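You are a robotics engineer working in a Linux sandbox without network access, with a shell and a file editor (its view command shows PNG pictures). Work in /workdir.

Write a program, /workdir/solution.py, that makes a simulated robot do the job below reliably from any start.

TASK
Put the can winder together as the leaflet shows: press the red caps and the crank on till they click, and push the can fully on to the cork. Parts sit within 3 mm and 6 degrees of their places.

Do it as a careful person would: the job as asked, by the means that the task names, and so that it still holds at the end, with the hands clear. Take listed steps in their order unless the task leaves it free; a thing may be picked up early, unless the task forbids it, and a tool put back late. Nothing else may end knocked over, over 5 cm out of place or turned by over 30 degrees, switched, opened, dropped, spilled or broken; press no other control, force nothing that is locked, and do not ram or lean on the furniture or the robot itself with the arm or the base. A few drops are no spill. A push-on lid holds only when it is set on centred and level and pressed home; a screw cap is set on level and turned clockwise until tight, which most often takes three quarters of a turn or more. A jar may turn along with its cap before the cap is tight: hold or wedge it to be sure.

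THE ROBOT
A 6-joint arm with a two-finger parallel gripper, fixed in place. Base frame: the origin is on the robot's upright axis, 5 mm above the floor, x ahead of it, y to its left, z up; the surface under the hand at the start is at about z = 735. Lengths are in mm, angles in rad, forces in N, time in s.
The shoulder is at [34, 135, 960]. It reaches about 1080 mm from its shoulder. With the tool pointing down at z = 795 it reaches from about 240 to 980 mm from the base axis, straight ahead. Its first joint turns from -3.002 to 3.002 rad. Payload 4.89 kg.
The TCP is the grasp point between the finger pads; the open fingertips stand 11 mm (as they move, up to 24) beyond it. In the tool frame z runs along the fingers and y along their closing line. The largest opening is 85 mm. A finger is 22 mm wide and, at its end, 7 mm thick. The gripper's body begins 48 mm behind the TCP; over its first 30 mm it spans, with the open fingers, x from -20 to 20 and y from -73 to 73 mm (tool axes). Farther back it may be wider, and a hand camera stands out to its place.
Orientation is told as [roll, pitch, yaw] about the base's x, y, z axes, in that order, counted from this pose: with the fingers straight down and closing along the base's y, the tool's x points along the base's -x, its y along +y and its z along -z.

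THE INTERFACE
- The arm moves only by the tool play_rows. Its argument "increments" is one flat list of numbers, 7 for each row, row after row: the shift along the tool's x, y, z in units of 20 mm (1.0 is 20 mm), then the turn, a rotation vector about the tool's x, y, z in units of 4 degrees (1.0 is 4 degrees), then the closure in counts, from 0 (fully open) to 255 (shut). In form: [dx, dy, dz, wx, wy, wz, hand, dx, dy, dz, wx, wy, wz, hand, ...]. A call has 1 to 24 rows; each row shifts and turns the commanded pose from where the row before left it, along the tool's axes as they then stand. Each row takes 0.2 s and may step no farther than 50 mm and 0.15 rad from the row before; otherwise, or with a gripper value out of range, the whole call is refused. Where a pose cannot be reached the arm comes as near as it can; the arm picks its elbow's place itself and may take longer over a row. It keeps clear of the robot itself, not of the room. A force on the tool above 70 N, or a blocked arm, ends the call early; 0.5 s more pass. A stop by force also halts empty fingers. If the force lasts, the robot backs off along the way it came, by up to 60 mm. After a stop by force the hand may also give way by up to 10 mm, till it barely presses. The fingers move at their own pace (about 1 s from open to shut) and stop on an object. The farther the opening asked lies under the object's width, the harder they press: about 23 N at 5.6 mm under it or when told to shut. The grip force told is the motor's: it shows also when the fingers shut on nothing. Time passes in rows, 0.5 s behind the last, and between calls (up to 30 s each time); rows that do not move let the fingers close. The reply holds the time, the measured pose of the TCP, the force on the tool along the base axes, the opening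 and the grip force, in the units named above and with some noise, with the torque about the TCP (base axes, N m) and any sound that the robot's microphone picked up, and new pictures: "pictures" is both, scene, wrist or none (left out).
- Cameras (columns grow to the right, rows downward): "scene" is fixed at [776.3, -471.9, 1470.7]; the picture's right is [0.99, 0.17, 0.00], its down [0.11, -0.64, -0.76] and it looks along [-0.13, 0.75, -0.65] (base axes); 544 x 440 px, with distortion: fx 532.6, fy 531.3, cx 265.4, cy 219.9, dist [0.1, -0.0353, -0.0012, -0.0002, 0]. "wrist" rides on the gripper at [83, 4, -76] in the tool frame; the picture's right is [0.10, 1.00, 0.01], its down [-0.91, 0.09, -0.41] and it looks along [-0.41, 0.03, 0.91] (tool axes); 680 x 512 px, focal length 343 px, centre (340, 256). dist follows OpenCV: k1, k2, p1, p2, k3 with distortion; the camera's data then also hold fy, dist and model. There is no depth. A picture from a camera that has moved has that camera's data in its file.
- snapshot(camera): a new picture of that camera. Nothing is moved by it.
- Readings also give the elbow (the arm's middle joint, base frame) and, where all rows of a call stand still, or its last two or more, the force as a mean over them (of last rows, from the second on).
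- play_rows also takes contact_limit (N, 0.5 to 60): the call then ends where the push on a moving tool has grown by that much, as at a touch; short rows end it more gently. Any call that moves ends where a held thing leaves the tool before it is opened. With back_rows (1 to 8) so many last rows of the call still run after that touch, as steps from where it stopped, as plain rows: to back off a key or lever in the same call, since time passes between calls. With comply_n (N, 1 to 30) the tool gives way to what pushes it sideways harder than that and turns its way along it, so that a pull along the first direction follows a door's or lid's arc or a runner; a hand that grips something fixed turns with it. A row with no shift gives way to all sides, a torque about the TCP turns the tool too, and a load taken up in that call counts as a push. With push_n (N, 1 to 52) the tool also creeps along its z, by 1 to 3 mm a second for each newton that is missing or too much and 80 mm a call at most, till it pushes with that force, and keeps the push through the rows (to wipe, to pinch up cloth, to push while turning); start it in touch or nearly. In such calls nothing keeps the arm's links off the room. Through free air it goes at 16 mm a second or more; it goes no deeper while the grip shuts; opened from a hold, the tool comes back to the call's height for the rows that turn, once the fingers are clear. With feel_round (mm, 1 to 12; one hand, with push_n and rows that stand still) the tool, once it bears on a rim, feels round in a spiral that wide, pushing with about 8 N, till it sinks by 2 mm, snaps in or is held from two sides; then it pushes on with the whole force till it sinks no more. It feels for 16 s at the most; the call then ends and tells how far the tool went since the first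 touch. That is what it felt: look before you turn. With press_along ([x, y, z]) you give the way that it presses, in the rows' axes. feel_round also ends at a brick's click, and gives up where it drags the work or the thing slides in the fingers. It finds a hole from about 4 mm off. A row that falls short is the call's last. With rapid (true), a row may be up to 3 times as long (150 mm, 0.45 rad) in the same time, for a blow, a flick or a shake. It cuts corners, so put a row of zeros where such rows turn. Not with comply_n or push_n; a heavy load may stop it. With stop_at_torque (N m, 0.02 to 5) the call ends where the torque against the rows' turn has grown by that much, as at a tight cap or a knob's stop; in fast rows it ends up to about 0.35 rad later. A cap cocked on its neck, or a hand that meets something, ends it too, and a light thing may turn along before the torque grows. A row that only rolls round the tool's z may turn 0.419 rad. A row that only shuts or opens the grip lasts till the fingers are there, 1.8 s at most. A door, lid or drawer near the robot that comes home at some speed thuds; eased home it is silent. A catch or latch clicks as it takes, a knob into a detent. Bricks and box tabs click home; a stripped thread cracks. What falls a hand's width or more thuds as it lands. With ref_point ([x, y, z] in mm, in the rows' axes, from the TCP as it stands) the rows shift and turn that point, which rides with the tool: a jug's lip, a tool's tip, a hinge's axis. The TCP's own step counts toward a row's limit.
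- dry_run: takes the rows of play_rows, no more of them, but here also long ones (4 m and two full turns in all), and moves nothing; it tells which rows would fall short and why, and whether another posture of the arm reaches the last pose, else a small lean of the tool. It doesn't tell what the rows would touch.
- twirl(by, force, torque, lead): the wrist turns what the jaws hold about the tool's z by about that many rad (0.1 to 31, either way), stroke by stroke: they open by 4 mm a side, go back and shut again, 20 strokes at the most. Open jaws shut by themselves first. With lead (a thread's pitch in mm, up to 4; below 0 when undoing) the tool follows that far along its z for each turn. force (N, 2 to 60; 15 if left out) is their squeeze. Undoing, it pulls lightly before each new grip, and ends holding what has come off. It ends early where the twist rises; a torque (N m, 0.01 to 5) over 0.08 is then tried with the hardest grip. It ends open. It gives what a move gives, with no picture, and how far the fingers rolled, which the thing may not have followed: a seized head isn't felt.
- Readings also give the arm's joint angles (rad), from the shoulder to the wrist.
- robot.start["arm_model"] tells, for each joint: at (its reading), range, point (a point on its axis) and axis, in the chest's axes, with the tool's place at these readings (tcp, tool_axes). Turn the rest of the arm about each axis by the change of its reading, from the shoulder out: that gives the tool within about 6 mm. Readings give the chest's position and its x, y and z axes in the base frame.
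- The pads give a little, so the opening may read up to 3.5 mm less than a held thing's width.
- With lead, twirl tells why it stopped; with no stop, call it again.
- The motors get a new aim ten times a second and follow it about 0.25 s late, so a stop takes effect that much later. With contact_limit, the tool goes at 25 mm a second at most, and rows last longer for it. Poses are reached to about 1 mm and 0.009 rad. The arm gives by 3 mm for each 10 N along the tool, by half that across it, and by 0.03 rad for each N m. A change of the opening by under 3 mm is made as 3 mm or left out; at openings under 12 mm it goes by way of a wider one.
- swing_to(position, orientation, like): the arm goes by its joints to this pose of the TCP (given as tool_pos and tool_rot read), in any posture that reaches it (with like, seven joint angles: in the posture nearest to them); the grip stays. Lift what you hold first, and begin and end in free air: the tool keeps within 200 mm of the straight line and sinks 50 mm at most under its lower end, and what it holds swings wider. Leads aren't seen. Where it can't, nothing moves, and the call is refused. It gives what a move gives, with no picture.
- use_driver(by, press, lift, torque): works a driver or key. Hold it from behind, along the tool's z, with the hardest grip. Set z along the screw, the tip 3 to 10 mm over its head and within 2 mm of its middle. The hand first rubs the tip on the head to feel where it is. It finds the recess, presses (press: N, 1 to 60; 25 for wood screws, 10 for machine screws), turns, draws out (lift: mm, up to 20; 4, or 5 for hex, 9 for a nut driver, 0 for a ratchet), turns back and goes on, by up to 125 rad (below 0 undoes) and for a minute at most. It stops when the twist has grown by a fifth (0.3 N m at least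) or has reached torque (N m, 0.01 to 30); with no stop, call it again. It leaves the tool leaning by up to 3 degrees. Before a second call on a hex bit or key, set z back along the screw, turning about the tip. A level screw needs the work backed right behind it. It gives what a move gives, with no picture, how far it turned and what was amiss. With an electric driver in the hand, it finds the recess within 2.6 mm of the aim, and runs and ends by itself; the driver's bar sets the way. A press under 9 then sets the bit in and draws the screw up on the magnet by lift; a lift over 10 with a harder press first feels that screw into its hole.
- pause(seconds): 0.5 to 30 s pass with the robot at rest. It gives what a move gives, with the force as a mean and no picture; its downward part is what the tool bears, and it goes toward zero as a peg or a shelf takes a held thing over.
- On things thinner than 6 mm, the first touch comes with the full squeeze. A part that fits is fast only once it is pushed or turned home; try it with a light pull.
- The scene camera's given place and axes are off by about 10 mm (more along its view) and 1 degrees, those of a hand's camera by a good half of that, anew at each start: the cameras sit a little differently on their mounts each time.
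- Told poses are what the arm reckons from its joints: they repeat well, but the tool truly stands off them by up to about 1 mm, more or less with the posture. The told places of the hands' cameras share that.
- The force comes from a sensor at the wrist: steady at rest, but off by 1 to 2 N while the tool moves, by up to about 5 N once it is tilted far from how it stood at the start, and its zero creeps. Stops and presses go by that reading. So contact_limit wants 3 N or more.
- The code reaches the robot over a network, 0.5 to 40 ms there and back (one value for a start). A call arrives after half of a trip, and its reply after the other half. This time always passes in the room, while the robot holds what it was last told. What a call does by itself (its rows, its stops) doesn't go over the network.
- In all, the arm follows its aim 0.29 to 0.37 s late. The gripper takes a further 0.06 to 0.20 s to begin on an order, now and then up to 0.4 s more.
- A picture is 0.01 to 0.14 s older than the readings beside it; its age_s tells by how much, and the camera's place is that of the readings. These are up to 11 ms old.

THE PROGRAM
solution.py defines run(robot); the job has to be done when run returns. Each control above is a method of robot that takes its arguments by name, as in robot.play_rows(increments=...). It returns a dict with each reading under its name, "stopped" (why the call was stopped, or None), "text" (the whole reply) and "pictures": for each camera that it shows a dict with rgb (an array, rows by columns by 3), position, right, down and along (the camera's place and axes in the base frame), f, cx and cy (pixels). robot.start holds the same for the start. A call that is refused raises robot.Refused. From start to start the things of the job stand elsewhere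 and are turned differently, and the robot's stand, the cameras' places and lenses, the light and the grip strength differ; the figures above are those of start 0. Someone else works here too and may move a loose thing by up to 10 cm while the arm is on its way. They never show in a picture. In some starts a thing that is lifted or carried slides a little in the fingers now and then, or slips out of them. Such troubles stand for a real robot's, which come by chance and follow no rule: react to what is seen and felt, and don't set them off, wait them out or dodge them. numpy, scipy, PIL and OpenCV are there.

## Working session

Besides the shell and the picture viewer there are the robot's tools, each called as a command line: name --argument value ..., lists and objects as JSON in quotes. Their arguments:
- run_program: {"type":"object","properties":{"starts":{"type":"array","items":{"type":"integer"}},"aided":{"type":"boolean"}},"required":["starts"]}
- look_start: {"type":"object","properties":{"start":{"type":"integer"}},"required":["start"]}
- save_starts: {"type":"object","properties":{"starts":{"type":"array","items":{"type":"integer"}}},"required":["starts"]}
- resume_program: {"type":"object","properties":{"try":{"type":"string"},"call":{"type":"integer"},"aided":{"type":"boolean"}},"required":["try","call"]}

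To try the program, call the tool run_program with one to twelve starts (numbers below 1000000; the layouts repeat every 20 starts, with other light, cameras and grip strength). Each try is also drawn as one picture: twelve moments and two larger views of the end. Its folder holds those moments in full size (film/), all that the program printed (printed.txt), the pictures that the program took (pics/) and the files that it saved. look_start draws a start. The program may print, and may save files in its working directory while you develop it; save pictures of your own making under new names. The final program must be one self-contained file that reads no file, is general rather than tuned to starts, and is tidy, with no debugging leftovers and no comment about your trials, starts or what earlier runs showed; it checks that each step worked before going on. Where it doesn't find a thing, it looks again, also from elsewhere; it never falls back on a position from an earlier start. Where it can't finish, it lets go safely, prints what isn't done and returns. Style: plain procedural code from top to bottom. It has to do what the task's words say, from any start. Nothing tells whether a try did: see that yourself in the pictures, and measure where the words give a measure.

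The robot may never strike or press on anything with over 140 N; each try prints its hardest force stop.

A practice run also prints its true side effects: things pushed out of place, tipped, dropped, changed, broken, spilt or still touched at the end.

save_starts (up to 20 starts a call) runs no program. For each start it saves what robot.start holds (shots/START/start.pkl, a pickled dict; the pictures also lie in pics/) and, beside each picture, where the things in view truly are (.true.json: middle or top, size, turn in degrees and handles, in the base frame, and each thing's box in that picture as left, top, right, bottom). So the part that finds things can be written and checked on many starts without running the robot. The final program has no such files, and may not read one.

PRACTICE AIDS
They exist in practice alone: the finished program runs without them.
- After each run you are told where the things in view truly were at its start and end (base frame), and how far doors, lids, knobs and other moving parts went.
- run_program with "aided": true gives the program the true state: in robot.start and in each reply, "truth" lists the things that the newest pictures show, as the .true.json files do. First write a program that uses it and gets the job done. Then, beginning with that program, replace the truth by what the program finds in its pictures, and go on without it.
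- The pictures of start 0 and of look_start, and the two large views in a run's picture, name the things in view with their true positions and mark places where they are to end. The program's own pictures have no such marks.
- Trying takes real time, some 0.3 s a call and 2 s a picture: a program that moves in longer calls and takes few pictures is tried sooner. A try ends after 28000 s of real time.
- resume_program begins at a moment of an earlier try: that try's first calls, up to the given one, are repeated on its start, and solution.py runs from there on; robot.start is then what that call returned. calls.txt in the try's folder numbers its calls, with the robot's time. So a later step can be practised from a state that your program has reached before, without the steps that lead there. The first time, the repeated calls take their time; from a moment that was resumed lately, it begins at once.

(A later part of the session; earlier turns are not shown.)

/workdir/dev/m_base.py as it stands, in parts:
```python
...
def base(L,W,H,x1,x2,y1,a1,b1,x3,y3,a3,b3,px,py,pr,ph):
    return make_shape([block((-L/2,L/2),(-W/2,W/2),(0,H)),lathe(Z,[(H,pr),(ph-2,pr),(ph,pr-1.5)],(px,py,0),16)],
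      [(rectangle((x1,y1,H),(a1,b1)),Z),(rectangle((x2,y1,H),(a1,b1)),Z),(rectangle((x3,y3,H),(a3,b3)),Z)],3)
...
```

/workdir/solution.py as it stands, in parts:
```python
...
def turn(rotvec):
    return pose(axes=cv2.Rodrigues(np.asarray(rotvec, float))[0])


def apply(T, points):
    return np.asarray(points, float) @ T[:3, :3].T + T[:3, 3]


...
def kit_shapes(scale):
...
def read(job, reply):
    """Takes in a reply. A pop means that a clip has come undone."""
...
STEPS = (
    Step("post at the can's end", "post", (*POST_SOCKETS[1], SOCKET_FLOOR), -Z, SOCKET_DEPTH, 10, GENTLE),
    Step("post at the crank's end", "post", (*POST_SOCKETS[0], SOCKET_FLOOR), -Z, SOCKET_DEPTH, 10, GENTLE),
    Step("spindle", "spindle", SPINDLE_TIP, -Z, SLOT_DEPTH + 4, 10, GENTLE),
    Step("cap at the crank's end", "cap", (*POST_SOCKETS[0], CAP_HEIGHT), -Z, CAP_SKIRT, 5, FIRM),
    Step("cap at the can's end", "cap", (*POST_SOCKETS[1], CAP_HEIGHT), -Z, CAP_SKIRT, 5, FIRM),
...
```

run_program --starts '[3100,3121,3142,3163,3184,3205,3226,3247,3268,3289]'

```text
start 3100: the program ran to its end; ended at 588 s after 273 calls; force stops 0; side effects: none; picture: runs/034_start3100/film.png
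truly, at the start (base frame, mm): slotted post middle [601.0, 252.0, 793.0], turned 68.0 degrees; slotted post middle [974.0, 36.0, 785.0], turned -171.0 degrees; winder spindle middle [445.0, 437.0, 767.0], turned -135.0 degrees; edged can middle [788.0, 102.0, 766.0], turned 45.0 degrees; twine spool middle [849.0, 169.0, 771.0], turned -170.0 degrees; green twine guide middle [894.0, 83.0, 786.0], turned -37.0 degrees; red post cap middle [534.0, 319.0, 751.0], turned -150.0 degrees; red post cap middle [449.0, 639.0, 748.0], turned -14.0 degrees; crank middle [565.0, 491.0, 755.0], turned 1.0 degrees; winder base middle [693.0, 321.0, 781.0], turned -45.0 degrees
truly, at the end (base frame, mm): slotted post middle [663.0, 299.0, 804.0], turned -45.0 degrees; slotted post middle [604.0, 357.0, 804.0], turned 135.0 degrees; winder spindle middle [652.0, 310.0, 841.0], turned 45.0 degrees; edged can middle [704.0, 258.0, 841.0], turned -138.0 degrees; twine spool middle [770.0, 299.0, 799.0], turned -169.0 degrees; green twine guide middle [730.0, 345.0, 797.0], turned -45.0 degrees; red post cap middle [604.0, 357.0, 854.0], turned 134.0 degrees; red post cap middle [663.0, 299.0, 854.0], turned -45.0 degrees; crank middle [574.0, 388.0, 820.0], turned 44.0 degrees; winder base middle [693.0, 321.0, 781.0], turned -45.0 degrees; blue work board middle [680.0, 321.0, 753.0], turned -45.0 degrees; can winder leaflet middle [831.0, 514.0, 868.0], turned -45.0 degrees
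The can winder is assembled.

start 3121: the program ran to its end; ended at 557 s after 267 calls; force stops 0; side effects: none; picture: runs/034_start3121/film.png
truly, at the start (base frame, mm): slotted post middle [768.0, 151.0, 800.0], turned 129.0 degrees; slotted post middle [615.0, 124.0, 751.0], turned 98.0 degrees; winder spindle middle [332.0, 530.0, 773.0], turned -130.0 degrees; edged can middle [704.0, 222.0, 773.0], turned 50.0 degrees; twine spool middle [719.0, 310.0, 778.0], turned -55.0 degrees; green twine guide middle [806.0, 172.0, 793.0], turned 118.0 degrees; red post cap middle [392.0, 580.0, 758.0], turned -17.0 degrees; red post cap middle [399.0, 740.0, 758.0], turned 119.0 degrees; crank middle [462.0, 584.0, 761.0], turned 10.0 degrees; winder base middle [590.0, 434.0, 788.0], turned -40.0 degrees; blue work board middle [577.0, 433.0, 760.0], turned -40.0 degrees
truly, at the end (base frame, mm): slotted post middle [562.0, 409.0, 811.0], turned 139.0 degrees; slotted post middle [498.0, 464.0, 811.0], turned 140.0 degrees; winder spindle middle [551.0, 419.0, 848.0], turned 49.0 degrees; edged can middle [607.0, 371.0, 848.0], turned -135.0 degrees; twine spool middle [669.0, 420.0, 806.0], turned -62.0 degrees; green twine guide middle [626.0, 462.0, 804.0], turned 140.0 degrees; red post cap middle [498.0, 464.0, 861.0], turned -40.0 degrees; red post cap middle [562.0, 409.0, 861.0], turned -40.0 degrees; crank middle [466.0, 492.0, 827.0], turned 40.0 degrees; winder base middle [590.0, 435.0, 788.0], turned -40.0 degrees; blue work board middle [577.0, 433.0, 760.0], turned -40.0 degrees; can winder leaflet middle [765.0, 603.0, 874.0], turned -41.0 degrees
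The can winder is assembled.

start 3142: the program ran to its end; ended at 613 s after 284 calls; force stops 0; side effects: none; picture: runs/034_start3142/film.png
truly, at the start (base frame, mm): slotted post middle [788.0, 218.0, 807.0], turned -128.0 degrees; slotted post middle [460.0, 312.0, 807.0], turned -147.0 degrees; winder spindle middle [271.0, 528.0, 779.0], turned -132.0 degrees; edged can middle [652.0, 189.0, 779.0], turned 48.0 degrees; twine spool middle [670.0, 324.0, 784.0], turned 167.0 degrees; green twine guide middle [763.0, 172.0, 800.0], turned 24.0 degrees; red post cap middle [308.0, 566.0, 763.0], turned -152.0 degrees; red post cap middle [347.0, 375.0, 759.0], turned -98.0 degrees; crank middle [411.0, 609.0, 766.0], turned 62.0 degrees
truly, at the end (base frame, mm): slotted post middle [444.0, 452.0, 819.0], turned 138.0 degrees; slotted post middle [510.0, 392.0, 819.0], turned 138.0 degrees; winder spindle middle [498.0, 403.0, 858.0], turned 48.0 degrees; edged can middle [556.0, 350.0, 858.0], turned -134.0 degrees; twine spool middle [624.0, 399.0, 814.0], turned -138.0 degrees; green twine guide middle [578.0, 445.0, 811.0], turned 138.0 degrees; red post cap middle [444.0, 452.0, 872.0], turned 138.0 degrees; red post cap middle [510.0, 392.0, 872.0], turned 138.0 degrees; crank middle [411.0, 483.0, 836.0], turned -131.0 degrees; winder base middle [540.0, 418.0, 794.0], turned -42.0 degrees; blue work board middle [526.0, 417.0, 765.0], turned -42.0 degrees; can winder leaflet middle [697.0, 605.0, 878.0], turned -42.0 degrees
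The can winder is assembled.

start 3163: the program ran to its end; ended at 888 s after 432 calls; force stops 0; side effects: none; picture: runs/034_start3163/film.png
truly, at the start (base frame, mm): slotted post middle [1054.0, -43.0, 750.0], turned -56.0 degrees; slotted post middle [763.0, 131.0, 801.0], turned 125.0 degrees; winder spindle middle [470.0, 430.0, 773.0], turned -125.0 degrees; edged can middle [820.0, 61.0, 773.0], turned 43.0 degrees; twine spool middle [855.0, 214.0, 778.0], turned 53.0 degrees; green twine guide middle [928.0, 13.0, 793.0], turned 17.0 degrees; red post cap middle [498.0, 603.0, 757.0], turned 124.0 degrees; red post cap middle [631.0, 533.0, 757.0], turned -117.0 degrees; crank middle [593.0, 471.0, 761.0], turned -178.0 degrees
truly, at the end (base frame, mm): slotted post middle [631.0, 342.0, 812.0], turned -47.0 degrees; slotted post middle [691.0, 278.0, 812.0], turned 133.0 degrees; winder spindle middle [680.0, 290.0, 850.0], turned 43.0 degrees; edged can middle [732.0, 234.0, 850.0], turned -138.0 degrees; twine spool middle [800.0, 275.0, 807.0], turned 95.0 degrees; green twine guide middle [761.0, 324.0, 805.0], turned 133.0 degrees; red post cap middle [691.0, 278.0, 864.0], turned -47.0 degrees; red post cap middle [631.0, 342.0, 864.0], turned 132.0 degrees; crank middle [602.0, 374.0, 829.0], turned -108.0 degrees; winder base middle [722.0, 300.0, 788.0], turned -47.0 degrees; blue work board middle [708.0, 301.0, 759.0], turned -47.0 degrees; can winder leaflet middle [895.0, 474.0, 873.0], turned -47.0 degrees
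The can winder is assembled.

start 3184: the program ran to its end; ended at 614 s after 290 calls; force stops 0; side effects: none; picture: runs/034_start3184/film.png
truly, at the start (base frame, mm): slotted post middle [620.0, -373.0, 796.0], turned 127.0 degrees; slotted post middle [508.0, -284.0, 796.0], turned -5.0 degrees; winder spindle middle [519.0, 130.0, 769.0], turned -177.0 degrees; edged can middle [548.0, -358.0, 769.0], turned 3.0 degrees; twine spool middle [618.0, -305.0, 774.0], turned 88.0 degrees; green twine guide middle [613.0, -425.0, 789.0], turned -139.0 degrees; red post cap middle [689.0, 197.0, 753.0], turned -95.0 degrees; red post cap middle [697.0, 279.0, 750.0], turned -41.0 degrees; crank middle [636.0, 96.0, 756.0], turned 11.0 degrees; winder base middle [626.0, -127.0, 783.0], turned -87.0 degrees; blue work board middle [616.0, -118.0, 755.0], turned -87.0 degrees; can winder leaflet middle [864.0, -120.0, 869.0], turned -87.0 degrees
truly, at the end (base frame, mm): slotted post middle [585.0, -38.0, 807.0], turned 93.0 degrees; slotted post middle [589.0, -124.0, 807.0], turned -87.0 degrees; winder spindle middle [588.0, -108.0, 844.0], turned 3.0 degrees; edged can middle [592.0, -183.0, 844.0], turned 11.0 degrees; twine spool middle [671.0, -196.0, 802.0], turned 90.0 degrees; green twine guide middle [671.0, -134.0, 800.0], turned -87.0 degrees; red post cap middle [585.0, -38.0, 858.0], turned 93.0 degrees; red post cap middle [589.0, -124.0, 858.0], turned -87.0 degrees; crank middle [583.0, 5.0, 823.0], turned -12.0 degrees; winder base middle [626.0, -127.0, 783.0], turned -87.0 degrees; blue work board middle [616.0, -118.0, 755.0], turned -87.0 degrees; can winder leaflet middle [864.0, -120.0, 869.0], turned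 -87.0 degrees
The can winder is assembled.

start 3205: the program ran to its end; ended at 569 s after 278 calls; force stops 0; side effects: none; picture: runs/034_start3205/film.png
truly, at the start (base frame, mm): slotted post middle [554.0, 130.0, 755.0], turned 118.0 degrees; slotted post middle [805.0, -26.0, 795.0], turned -145.0 degrees; winder spindle middle [434.0, 444.0, 767.0], turned -139.0 degrees; edged can middle [773.0, 63.0, 767.0], turned 41.0 degrees; twine spool middle [870.0, 222.0, 772.0], turned -162.0 degrees; green twine guide middle [856.0, 29.0, 788.0], turned 119.0 degrees; red post cap middle [448.0, 600.0, 751.0], turned -160.0 degrees; red post cap middle [590.0, 582.0, 751.0], turned 155.0 degrees; crank middle [578.0, 509.0, 754.0], turned -166.0 degrees
truly, at the end (base frame, mm): slotted post middle [597.0, 348.0, 807.0], turned -49.0 degrees; slotted post middle [655.0, 281.0, 807.0], turned 131.0 degrees; winder spindle middle [645.0, 293.0, 846.0], turned 41.0 degrees; edged can middle [696.0, 234.0, 846.0], turned -139.0 degrees; twine spool middle [769.0, 274.0, 802.0], turned -175.0 degrees; green twine guide middle [730.0, 325.0, 800.0], turned 131.0 degrees; red post cap middle [655.0, 281.0, 860.0], turned 131.0 degrees; red post cap middle [597.0, 348.0, 860.0], turned 131.0 degrees; crank middle [568.0, 382.0, 824.0], turned 39.0 degrees; winder base middle [689.0, 303.0, 783.0], turned -49.0 degrees; blue work board middle [675.0, 304.0, 753.0], turned -49.0 degrees; can winder leaflet middle [867.0, 470.0, 866.0], turned -49.0 degrees
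The can winder is assembled.

start 3226: the program ran to its end; ended at 637 s after 291 calls; force stops 0; side effects: none; picture: runs/034_start3226/film.png
truly, at the start (base frame, mm): slotted post middle [935.0, 238.0, 807.0], turned -94.0 degrees; slotted post middle [947.0, 306.0, 807.0], turned 49.0 degrees; winder spindle middle [356.0, 573.0, 778.0], turned -128.0 degrees; edged can middle [765.0, 262.0, 778.0], turned 52.0 degrees; twine spool middle [831.0, 380.0, 783.0], turned -108.0 degrees; green twine guide middle [853.0, 255.0, 799.0], turned -137.0 degrees; red post cap middle [333.0, 692.0, 762.0], turned 53.0 degrees; red post cap middle [486.0, 547.0, 762.0], turned -10.0 degrees; crank middle [482.0, 659.0, 765.0], turned 137.0 degrees
truly, at the end (base frame, mm): slotted post middle [535.0, 510.0, 819.0], turned -38.0 degrees; slotted post middle [606.0, 455.0, 819.0], turned -38.0 degrees; winder spindle middle [594.0, 465.0, 858.0], turned 52.0 degrees; edged can middle [656.0, 417.0, 858.0], turned -128.0 degrees; twine spool middle [719.0, 469.0, 813.0], turned -119.0 degrees; green twine guide middle [671.0, 513.0, 811.0], turned -38.0 degrees; red post cap middle [606.0, 455.0, 872.0], turned -39.0 degrees; red post cap middle [535.0, 510.0, 872.0], turned 142.0 degrees; crank middle [500.0, 538.0, 835.0], turned 49.0 degrees; winder base middle [635.0, 483.0, 794.0], turned -38.0 degrees; blue work board middle [621.0, 481.0, 764.0], turned -38.0 degrees; can winder leaflet middle [778.0, 682.0, 877.0], turned -38.0 degrees
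The can winder is assembled.

start 3247: the program ran to its end; ended at 646 s after 307 calls; force stops 0; side effects: none; picture: runs/034_start3247/film.png
truly, at the start (base frame, mm): slotted post middle [1019.0, 63.0, 782.0], turned 21.0 degrees; slotted post middle [1028.0, 172.0, 790.0], turned 123.0 degrees; winder spindle middle [502.0, 467.0, 764.0], turned -137.0 degrees; edged can middle [830.0, 121.0, 764.0], turned 43.0 degrees; twine spool middle [876.0, 168.0, 769.0], turned 92.0 degrees; green twine guide middle [909.0, 84.0, 783.0], turned 172.0 degrees; red post cap middle [565.0, 506.0, 749.0], turned 12.0 degrees; red post cap middle [498.0, 651.0, 746.0], turned -158.0 degrees; crank middle [628.0, 523.0, 752.0], turned 44.0 degrees
truly, at the end (base frame, mm): slotted post middle [657.0, 382.0, 801.0], turned -47.0 degrees; slotted post middle [713.0, 321.0, 801.0], turned 133.0 degrees; winder spindle middle [704.0, 332.0, 838.0], turned 43.0 degrees; edged can middle [753.0, 278.0, 838.0], turned -137.0 degrees; twine spool middle [820.0, 318.0, 796.0], turned 85.0 degrees; green twine guide middle [782.0, 365.0, 794.0], turned 133.0 degrees; red post cap middle [657.0, 382.0, 851.0], turned -47.0 degrees; red post cap middle [713.0, 321.0, 851.0], turned 133.0 degrees; crank middle [628.0, 412.0, 817.0], turned 41.0 degrees; winder base middle [744.0, 342.0, 778.0], turned -47.0 degrees; blue work board middle [731.0, 343.0, 751.0], turned -47.0 degrees; can winder leaflet middle [918.0, 515.0, 865.0], turned -47.0 degrees
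The can winder is assembled.

start 3268: the program ran to its end; ended at 674 s after 296 calls; force stops 0; side effects: none; picture: runs/034_start3268/film.png
truly, at the start (base frame, mm): slotted post middle [843.0, 60.0, 805.0], turned -94.0 degrees; slotted post middle [669.0, -2.0, 755.0], turned 38.0 degrees; winder spindle middle [459.0, 405.0, 778.0], turned -139.0 degrees; edged can middle [786.0, 37.0, 778.0], turned 41.0 degrees; twine spool middle [871.0, 184.0, 783.0], turned -178.0 degrees; green twine guide middle [879.0, -21.0, 798.0], turned 156.0 degrees; red post cap middle [426.0, 548.0, 761.0], turned -112.0 degrees; red post cap middle [496.0, 484.0, 762.0], turned 20.0 degrees; crank middle [591.0, 445.0, 765.0], turned -29.0 degrees
truly, at the end (base frame, mm): slotted post middle [673.0, 247.0, 817.0], turned -49.0 degrees; slotted post middle [616.0, 313.0, 817.0], turned 131.0 degrees; winder spindle middle [663.0, 260.0, 854.0], turned 41.0 degrees; edged can middle [712.0, 203.0, 854.0], turned -138.0 degrees; twine spool middle [783.0, 240.0, 811.0], turned 172.0 degrees; green twine guide middle [744.0, 290.0, 809.0], turned 131.0 degrees; red post cap middle [673.0, 247.0, 867.0], turned 131.0 degrees; red post cap middle [616.0, 313.0, 868.0], turned -49.0 degrees; crank middle [588.0, 346.0, 833.0], turned -44.0 degrees; winder base middle [705.0, 269.0, 793.0], turned -49.0 degrees; blue work board middle [691.0, 270.0, 764.0], turned -49.0 degrees; can winder leaflet middle [884.0, 436.0, 878.0], turned -49.0 degrees
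The can winder is assembled.

start 3289: the program ran to its end; ended at 642 s after 307 calls; force stops 0; side effects: none; picture: runs/034_start3289/film.png
truly, at the start (base frame, mm): slotted post middle [764.0, 73.0, 788.0], turned -107.0 degrees; slotted post middle [823.0, 184.0, 788.0], turned 146.0 degrees; winder spindle middle [332.0, 488.0, 762.0], turned 47.0 degrees; edged can middle [689.0, 168.0, 762.0], turned 47.0 degrees; twine spool middle [708.0, 260.0, 767.0], turned 143.0 degrees; green twine guide middle [773.0, 159.0, 781.0], turned -53.0 degrees; red post cap middle [345.0, 571.0, 747.0], turned 33.0 degrees; red post cap middle [417.0, 628.0, 747.0], turned 121.0 degrees; crank middle [454.0, 526.0, 750.0], turned 1.0 degrees
truly, at the end (base frame, mm): slotted post middle [494.0, 416.0, 800.0], turned -43.0 degrees; slotted post middle [556.0, 359.0, 800.0], turned 137.0 degrees; winder spindle middle [545.0, 370.0, 836.0], turned 47.0 degrees; edged can middle [599.0, 320.0, 836.0], turned -134.0 degrees; twine spool middle [663.0, 364.0, 794.0], turned 135.0 degrees; green twine guide middle [620.0, 408.0, 793.0], turned -43.0 degrees; red post cap middle [494.0, 416.0, 849.0], turned -43.0 degrees; red post cap middle [556.0, 359.0, 849.0], turned -43.0 degrees; crank middle [463.0, 445.0, 815.0], turned -35.0 degrees; winder base middle [584.0, 383.0, 776.0], turned -43.0 degrees; blue work board middle [571.0, 382.0, 748.0], turned -43.0 degrees; can winder leaflet middle [741.0, 566.0, 863.0], turned -44.0 degrees
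The can winder is assembled.
```

```bash
cd /workdir; cat dev/t_true.py; ls runs/034_start3100 runs/034_start3100/film; tail -n 5 runs/034_start3100/calls.txt; cat runs/034_start3100/printed.txt | tail; grep -ciE 'click|snap' runs/034_start*/calls.txt
```

```text
from env import *
def one(f):
    try: job,views,p,T,truth=load_show(f)
    except Exception as e: return
    if T is None or len(views)<2 or p.step or not truth: return
    truth=truth['things'] if isinstance(truth,dict) else truth
    m=apply(T,p.shape['middle']); d=min([norm(m-t['centre']) for t in truth if KIND.get(t['name'])==p.kind]+[999])
    pts=apply(T,p.shape['skin'][::3]); sunk=(surface_height(job,pts)-pts[:,2]); sg=(ground_height(job,pts,rim=-3)-pts[:,2]).max()
    others=bodies(job,but=[p,job.work_board]); sh=0
    for v in views:
        M=inverse(v['camera'])@T; sh+=len(visible_edges(p.shape,M,v,others)[0])/(1+len(visible_edges(p.shape,M,v,(),anywhere=True)[0]))
    return p.kind,d,sg,sh,colour_share(job,p,T,views),len(views),f[14:]
R=[r for r in pmap(one,sorted(glob.glob('/workdir/runs/02*/d*.pkl')+glob.glob('/workdir/runs/019*/d*.pkl'))) if r]
for k in KINDS:
    A=np.array([r[2:5] for r in R if r[0]==k and r[1]<12]); print(k,len(A),'sunk',np.percentile(A[:,0],(0,50,99,100)),'share',np.percentile(A[:,1],(0,2,50)),'colour',np.percentile(A[:,2],(0,2,50)))
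for r in R:
    if r[1]>=12: print(r[0],np.array(r[1:6]),r[6])
runs/034_start3100:
calls.txt
film
film.png
pics
printed.txt
solution.py

runs/034_start3100/film:
00_0s.png
01_25s.png
02_63s.png
03_88s.png
04_113s.png
05_146s.png
06_195s.png
07_248s.png
08_308s.png
09_389s.png
10_488s.png
11_588s.png
269 577.8 s play_rows
270 580.2 s play_rows
271 583.2 s play_rows
272 585.8 s play_rows
273 588.0 s play_rows
The can winder is assembled.
runs/034_start3100/calls.txt:0
runs/034_start3121/calls.txt:0
runs/034_start3142/calls.txt:0
runs/034_start3163/calls.txt:0
runs/034_start3184/calls.txt:0
runs/034_start3205/calls.txt:0
runs/034_start3226/calls.txt:0
runs/034_start3247/calls.txt:0
runs/034_start3268/calls.txt:0
runs/034_start3289/calls.txt:0
```

View /workdir/runs/034_start3163/film.png

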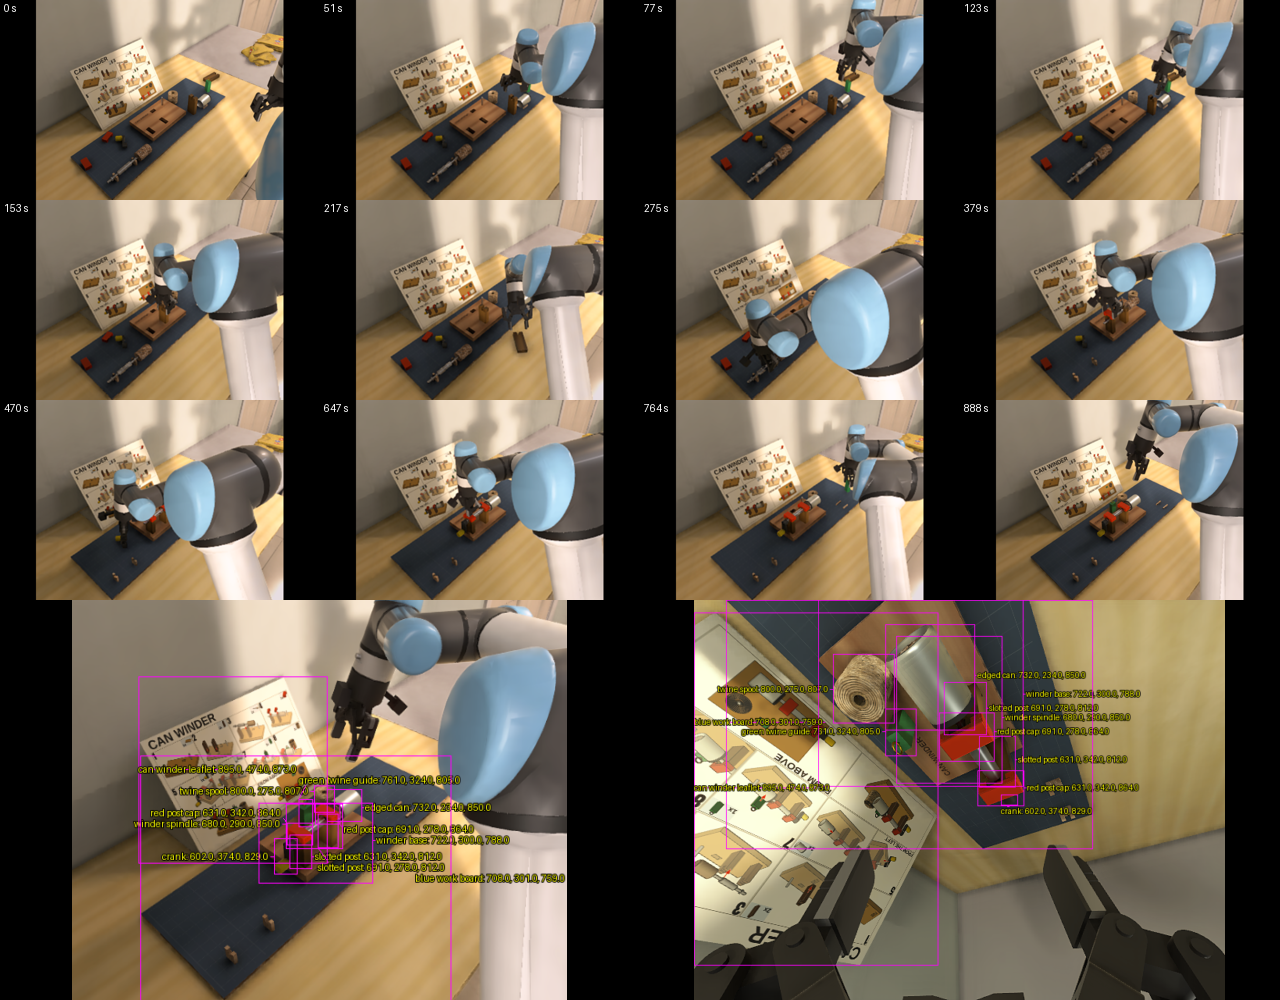

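```bash
cd /workdir; cat > dev/t_end.py <<'E'
import numpy as np,sys
sys.path.insert(0,'/workdir')
import solution as S
# order: post post spindle can spool guide cap cap crank base(yaw)
D={
3100:([663,299,804],[604,357,804],[652,310,841],[704,258,841],[770,299,799],[730,345,797],[604,357,854],[663,299,854],[574,388,820],[693,321,781],-45),
3121:([562,409,811],[498,464,811],[551,419,848],[607,371,848],[669,420,806],[626,462,804],[498,464,861],[562,409,861],[466,492,827],[590,435,788],-40),
3142:([444,452,819],[510,392,819],[498,403,858],[556,350,858],[624,399,814],[578,445,811],[444,452,872],[510,392,872],[411,483,836],[540,418,794],-42),
3163:([631,342,812],[691,278,812],[680,290,850],[732,234,850],[800,275,807],[761,324,805],[691,278,864],[631,342,864],[602,374,829],[722,300,788],-47),
3184:([585,-38,807],[589,-124,807],[588,-108,844],[592,-183,844],[671,-196,802],[671,-134,800],[585,-38,858],[589,-124,858],[583,5,823],[626,-127,783],-87),
3205:([597,348,807],[655,281,807],[645,293,846],[696,234,846],[769,274,802],[730,325,800],[655,281,860],[597,348,860],[568,382,824],[689,303,783],-49),
3226:([535,510,819],[606,455,819],[594,465,858],[656,417,858],[719,469,813],[671,513,811],[606,455,872],[535,510,872],[500,538,835],[635,483,794],-38),
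3247:([657,382,801],[713,321,801],[704,332,838],[753,278,838],[820,318,796],[782,365,794],[657,382,851],[713,321,851],[628,412,817],[744,342,778],-47),
3268:([673,247,817],[616,313,817],[663,260,854],[712,203,854],[783,240,811],[744,290,809],[673,247,867],[616,313,868],[588,346,833],[705,269,793],-49),
3289:([494,416,800],[556,359,800],[545,370,836],[599,320,836],[663,364,794],[620,408,793],[494,416,849],[556,359,849],[463,445,815],[584,383,776],-43),
}
exec(open('/workdir/dev/more_ends.py').read()) if __import__('os').path.exists('/workdir/dev/more_ends.py') else None
sh=S.kit_shapes(1)
idx=[0,1,2,6,8,7,4,3,5]
nom=np.array([np.array(S.STEPS[i].seat)+sh[S.STEPS[i].kind]['middle'] for i in idx]+[[0,0,S.PIN_TOP/2]])
print([S.STEPS[i].kind for i in idx])
from scipy.optimize import least_squares
np.set_printoptions(precision=1,suppress=True,linewidth=200)
for k,v in D.items():
    P=np.array(v[:10],float); yaw=np.radians(v[10])
    L=S.apply(S.turn(-S.Z*yaw),P-P[9])
    if L[0,0]<L[1,0]: L[[0,1]]=L[[1,0]]
    if L[6,0]<L[7,0]: L[[6,7]]=L[[7,6]]
    f=lambda x:(S.apply(S.turn(S.Z*x[4]),L+x[:3])-nom*x[3])
    x=least_squares(lambda x:f(x)[[0,1,4,5,9]].ravel(),[0,0,40,.96,0]).x
    E=f(x); print(k,'scale %.3f'%x[3],'dist',np.linalg.norm(E,axis=1)[:9],'can-spindle x %.1f crank-spindle x %.1f cap dz'%(E[3,0]-E[2,0],E[8,0]-E[2,0]),E[6:8,2]-E[0:2,2],'crank',E[8])
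E
python3 dev/t_end.py
python3 - <<'E'
from PIL import Image
import glob
fs=sorted(glob.glob('/workdir/runs/034_*'))
W=Image.new('RGB',(4*453,3*341))
for i,d in enumerate(fs):
    p=sorted(glob.glob(d+'/pics/*wrist*.*g'))
    im=Image.open(p[-2]).convert('RGB').resize((453,341))
    W.paste(im,((i%4)*453,(i//4)*341))
W.save('/workdir/view/ends034.png')
E
```

```text
['post', 'post', 'spindle', 'can', 'spool', 'guide', 'cap', 'cap', 'crank']
3100 scale 0.931 dist [0.9 0.6 1.4 1.5 0.4 0.3 1.3 1.1 1.2] can-spindle x 0.0 crank-spindle x 0.3 cap dz [1.3 1.3] crank [-1.1  0.2  0.4]
3121 scale 0.938 dist [0.7 0.4 0.2 0.5 0.5 0.8 0.8 0.5 0.9] can-spindle x -0.3 crank-spindle x -0.6 cap dz [0.9 0.9] crank [-0.4  0.8  0.2]
3142 scale 0.993 dist [0.3 0.3 0.4 0.3 0.8 0.4 0.8 0.9 1.3] can-spindle x 0.2 crank-spindle x -0.3 cap dz [1.1 1.1] crank [-0.6  1.   0.5]
3163 scale 0.963 dist [0.8 0.7 0.6 0.8 0.6 0.6 1.4 1.4 1. ] can-spindle x 0.4 crank-spindle x -0.3 cap dz [1.7 1.7] crank [-0.5  0.3  0.8]
3184 scale 0.952 dist [0.4 0.6 0.7 0.8 0.6 0.5 0.9 1.  0.8] can-spindle x -0.1 crank-spindle x -0.0 cap dz [1.2 1.2] crank [-0.6  0.6  0. ]
3205 scale 0.992 dist [0.9 0.7 0.4 0.6 0.3 0.6 0.7 0.5 0.1] can-spindle x -0.4 crank-spindle x 0.1 cap dz [1.1 1.1] crank [-0.1  0.1  0.1]
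3226 scale 0.998 dist [0.4 0.5 0.8 1.5 0.5 0.3 0.8 0.8 0.5] can-spindle x -0.5 crank-spindle x -0.4 cap dz [0.8 0.8] crank [-0.1 -0.2 -0.5]
3247 scale 0.929 dist [0.7 0.4 0.8 0.5 0.2 0.5 1.2 1.1 1. ] can-spindle x -0.5 crank-spindle x 0.0 cap dz [1.4 1.4] crank [ 0.2 -0.9  0.4]
3268 scale 0.962 dist [0.4 0.2 1.3 1.8 0.5 0.8 0.6 0.7 0.5] can-spindle x -0.9 crank-spindle x 0.2 cap dz [-0.3  0.7] crank [-0.3  0.3  0.2]
3289 scale 0.934 dist [0.5 0.1 1.2 1.3 0.7 0.8 0.5 0.2 0.7] can-spindle x -0.2 crank-spindle x -0.1 cap dz [0.1 0.1] crank [-0.5  0.3 -0.3]
```

View /workdir/view/ends034.png

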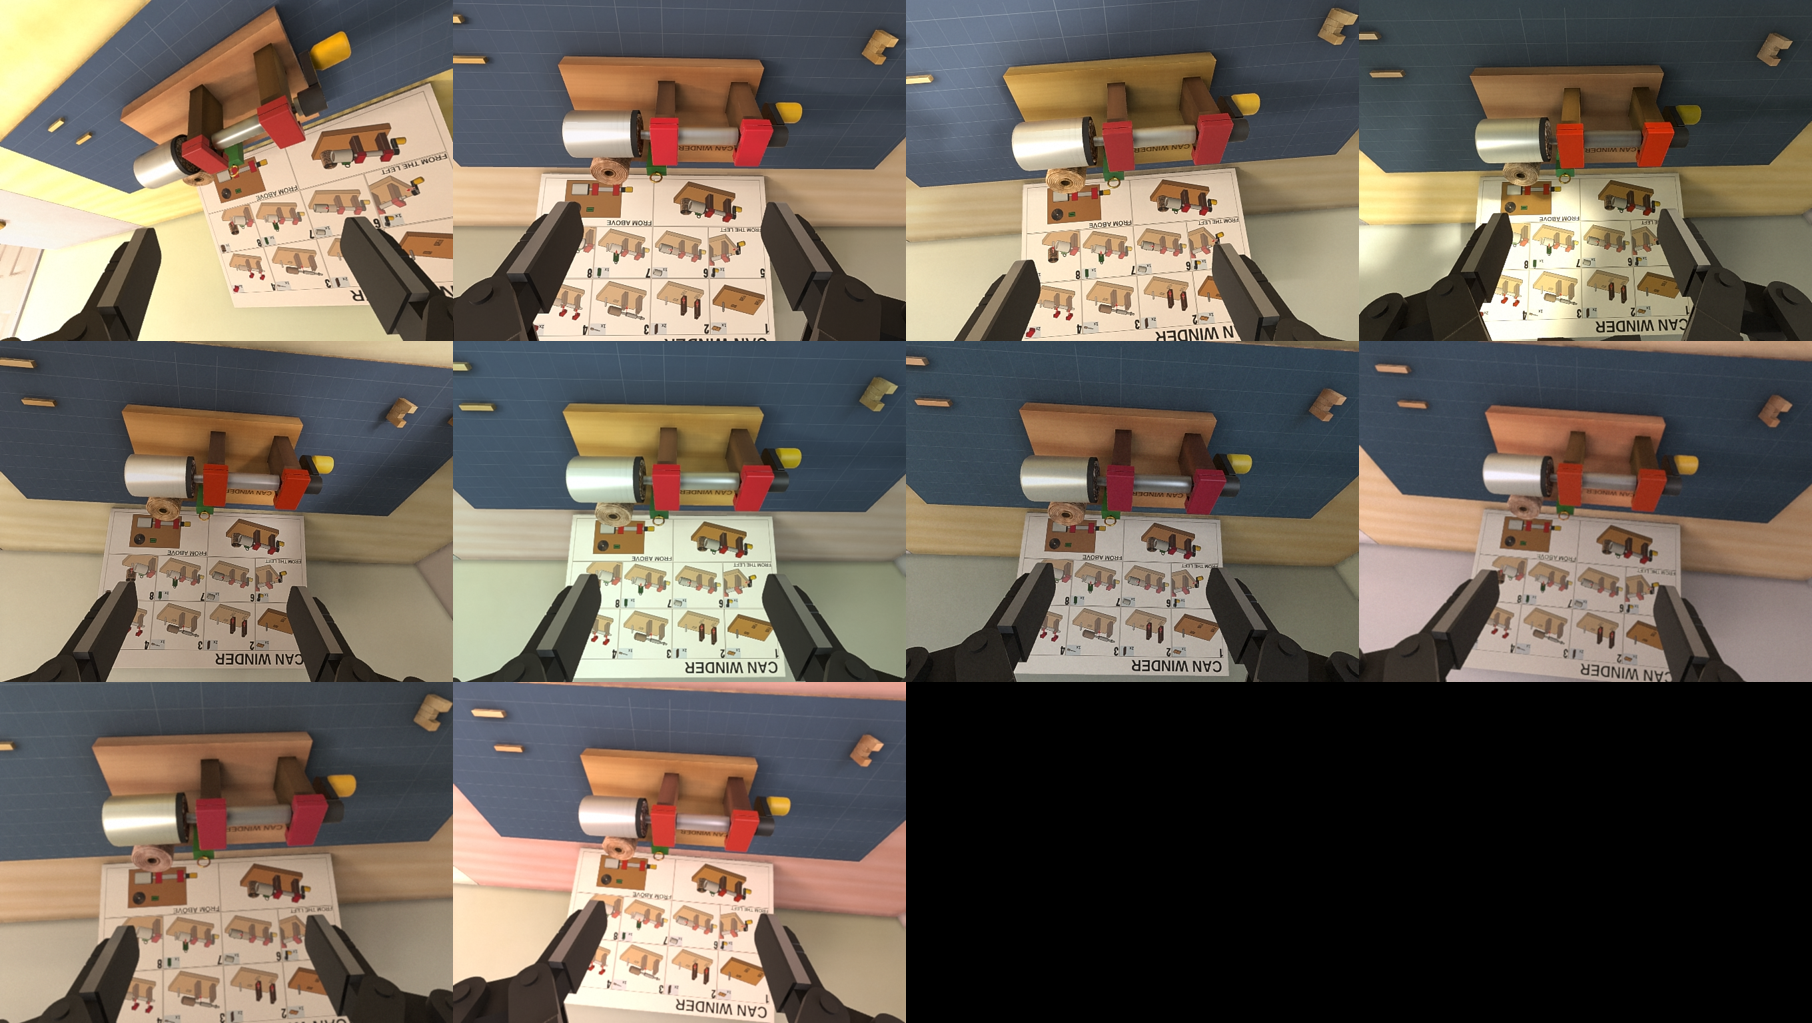

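```bash
cd /workdir; for d in runs/03[0-3]_*; do echo -n "$d: "; grep -oiE "heard[^\n]{0,60}" $d/replies.txt 2>/dev/null | sort | uniq -c | tr '\n' ';' | cut -c1-260; echo; done; cat dev/x_debug.py | head -60
```

```text
runs/031_start2000:       3 heard: s;      6 heard: thud;      1 heard: thud | stopped i;

runs/031_start2002:       3 heard: s;      3 heard: thud;

runs/031_start2004:       1 heard: pop;      4 heard: s;      4 heard: thud;

runs/031_start2005:       3 heard: s;      4 heard: thud;

runs/031_start2008:       3 heard: s;      4 heard: thud;

runs/031_start2015:       1 heard: thud;

runs/032_start2021:       3 heard: s;      1 heard: thud | stopped i;

runs/032_start2023:       1 heard: s;

runs/032_start2026:       3 heard: s;

runs/032_start2029:       3 heard: s;

runs/032_start2031: 
runs/032_start2035:       3 heard: s;      1 heard: thud;

runs/033_start2023:       3 heard: s;      1 heard: thud;      1 heard: thud, thud;

runs/033_start2027:       1 heard: pop;      1 heard: pop, thud;      3 heard: s;      2 heard: thud | stopped i;

runs/033_start2030:       3 heard: s;

runs/033_start2031:       3 heard: s;

runs/033_start2033:       3 heard: s;

runs/033_start2036:       3 heard: s;



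import pickle, time, os
np.set_printoptions(suppress=True,linewidth=200,precision=2)
_LOG=open('log.txt','w'); _N=[0]
def DEBUG(*a):
    print(f'[{_N[0]}]',*[round(float(x),2) if isinstance(x,(float,np.floating)) else x for x in a],file=_LOG,flush=True)
class Counted:
    def __init__(s,r): s.r=r; s.start=r.start; s.Refused=r.Refused; s.log=open('replies.txt','w')
    def __getattr__(s,n):
        f=getattr(s.r,n)
        def g(**k):
            _N[0]+=1; assert _N[0]<900,'too long'; r=f(**k)
            print(f'[{_N[0]}]',n,{a:b for a,b in k.items() if a!='increments'},len(k.get('increments',()))//7,' | '.join(l for l in r['text'].split('\n') if not l.startswith(('joint','elbow','chest'))),file=s.log,flush=True)
            return r
        return g
def SAVE(job,name):
    import copy; d=copy.deepcopy({k:v for k,v in vars(job).items() if k not in('robot','reply','shapes')})
    for t in d['things']: t.shape=None; t.step=t.step and t.step.name
    pickle.dump((d,_N[0]),open(f'state_{_N[0]}_{name}.pkl','wb'))
def LOAD(robot,path):
    d,_N[0]=pickle.load(open(path,'rb')); job=SimpleNamespace(robot=robot,**d); job.clicked=False; read(job,robot.start); job.aim=d.get('aim',job.tool); job.shapes=kit_shapes(job.scale); [setattr(t,'shape',job.shapes[t.kind]) for t in job.things]; fix_steps(job); return job
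_S=[0]
def SHOW(job,views,part,T,allv=None):
    for v in views:
        size=420; items=[(part.shape,T if T is not None else part.pose)]
        box=pixels(v,apply(items[0][1],part.shape['corners'])); c=(box.min(0)+box.max(0))/2; r=min(340,np.ptp(box,axis=0).max()/2+45)
        if r==340: c=v['centre']
        k=size/2/r; A=np.array([[-k,0,size/2+k*c[0]],[0,-k,size/2+k*c[1]]])
        im=cv2.warpAffine((255*(v['tones'][...,::-1]/255)**0.8).astype(np.uint8),A,(size,size),flags=cv2.INTER_CUBIC)
        for (shape,P),col,oth in ((items[0],(0,255,0),bodies(job,but=[part,job.work_board])),((job.base.shape,job.base.pose),(255,255,0),items+bodies(job,but=[part,job.base,job.work_board]))):
            M=inverse(v['camera'])@P; ch,_=visible_edges(shape,M,v,oth)
            for p in project(v,apply(M,shape['points'][ch]))@A[:,:2].T+A[:,2]: cv2.circle(im,tuple((p*16).round().astype(int).tolist()),10,col,-1,cv2.LINE_AA,4)
        cv2.putText(im,f'{_S[0]} [{_N[0]}]',(3,14),0,0.5,(0,255,255),1)
        cv2.imwrite(f's{_S[0]:03d}_{part.kind}@{_N[0]}.jpg',im); _S[0]+=1
    pickle.dump(dict(views=[{k:(x.round().astype(np.uint8) if k=='tones' else x) for k,x in v.items() if isinstance(k,str)} for v in allv or views],T=T,part=job.things.index(part) if False else [t is part for t in job.things].index(True),
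        things=[(t.kind,t.pose,t.step and t.step.name) for t in job.things],job={k:x for k,x in vars(job).items() if k in('scale','board','board_hues','base_hues','table_hues','hold','tool','camera_error','mount','arm')},truth=job.reply.get('truth')),open(f'{"h" if allv else "d"}{_S[0]-1:03d}_{part.kind}@{_N[0]}.pkl','wb'))
NAMES={'post':'slotted post','spindle':'winder spindle','can':'edged can','spool':'twine spool','guide':'green twine guide','cap':'red post cap','crank':'crank','base':'winder base'}
def TRUTH(job,kind):
    T=job.reply.get('truth') or []
    T=T['things'] if isinstance(T,dict) else T
    for t in T:
        if t['name']==NAMES[kind]: DEBUG('  truth',kind,apply(inverse(job.base.pose),t['centre'])/job.scale,t['yaw']-heading(job.base.pose[:3,0])/DEG,t['size'],(np.array(t['foot_top_z'])-job.base.pose[2,3])/job.scale,{k:v for k,v in t.items() if k not in('name','centre','yaw','size','foot_top_z','box')})
def FINAL(job):
    T=job.reply.get('truth') or []
    T=T['things'] if isinstance(T,dict) else T
    b=[t for t in T if t['name']=='winder base']
    if not b: return
    B=pose([*b[0]['centre'][:2],job.base.pose[2,3]],job.base.pose[:3,:3]); out=[]
    for st in STEPS:
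        want=np.array(st.seat)*job.scale+job.shapes[st.kind]['middle']
        E=[apply(inverse(B),t['centre'])-want for t in T if t['name']==NAMES[st.kind]]
        out.append(f"{st.kind[:3]} "+(','.join(f'{x:.0f}' for x in min(E,key=np.linalg.norm)) if E else '?'))
    DEBUG('FINAL',' '.join(out).replace('-0','0'))
def fix_steps(job):
    if hasattr(job,'done'):
        for t in job.things: t.step=None; t.home=False
        for st,t in zip(STEPS,job.done): t.step=st.name; t.home=True
        job.down_at_grip=Z
    for t in job.things: t.step=next((s for s in STEPS if s.name==t.step),None)
```

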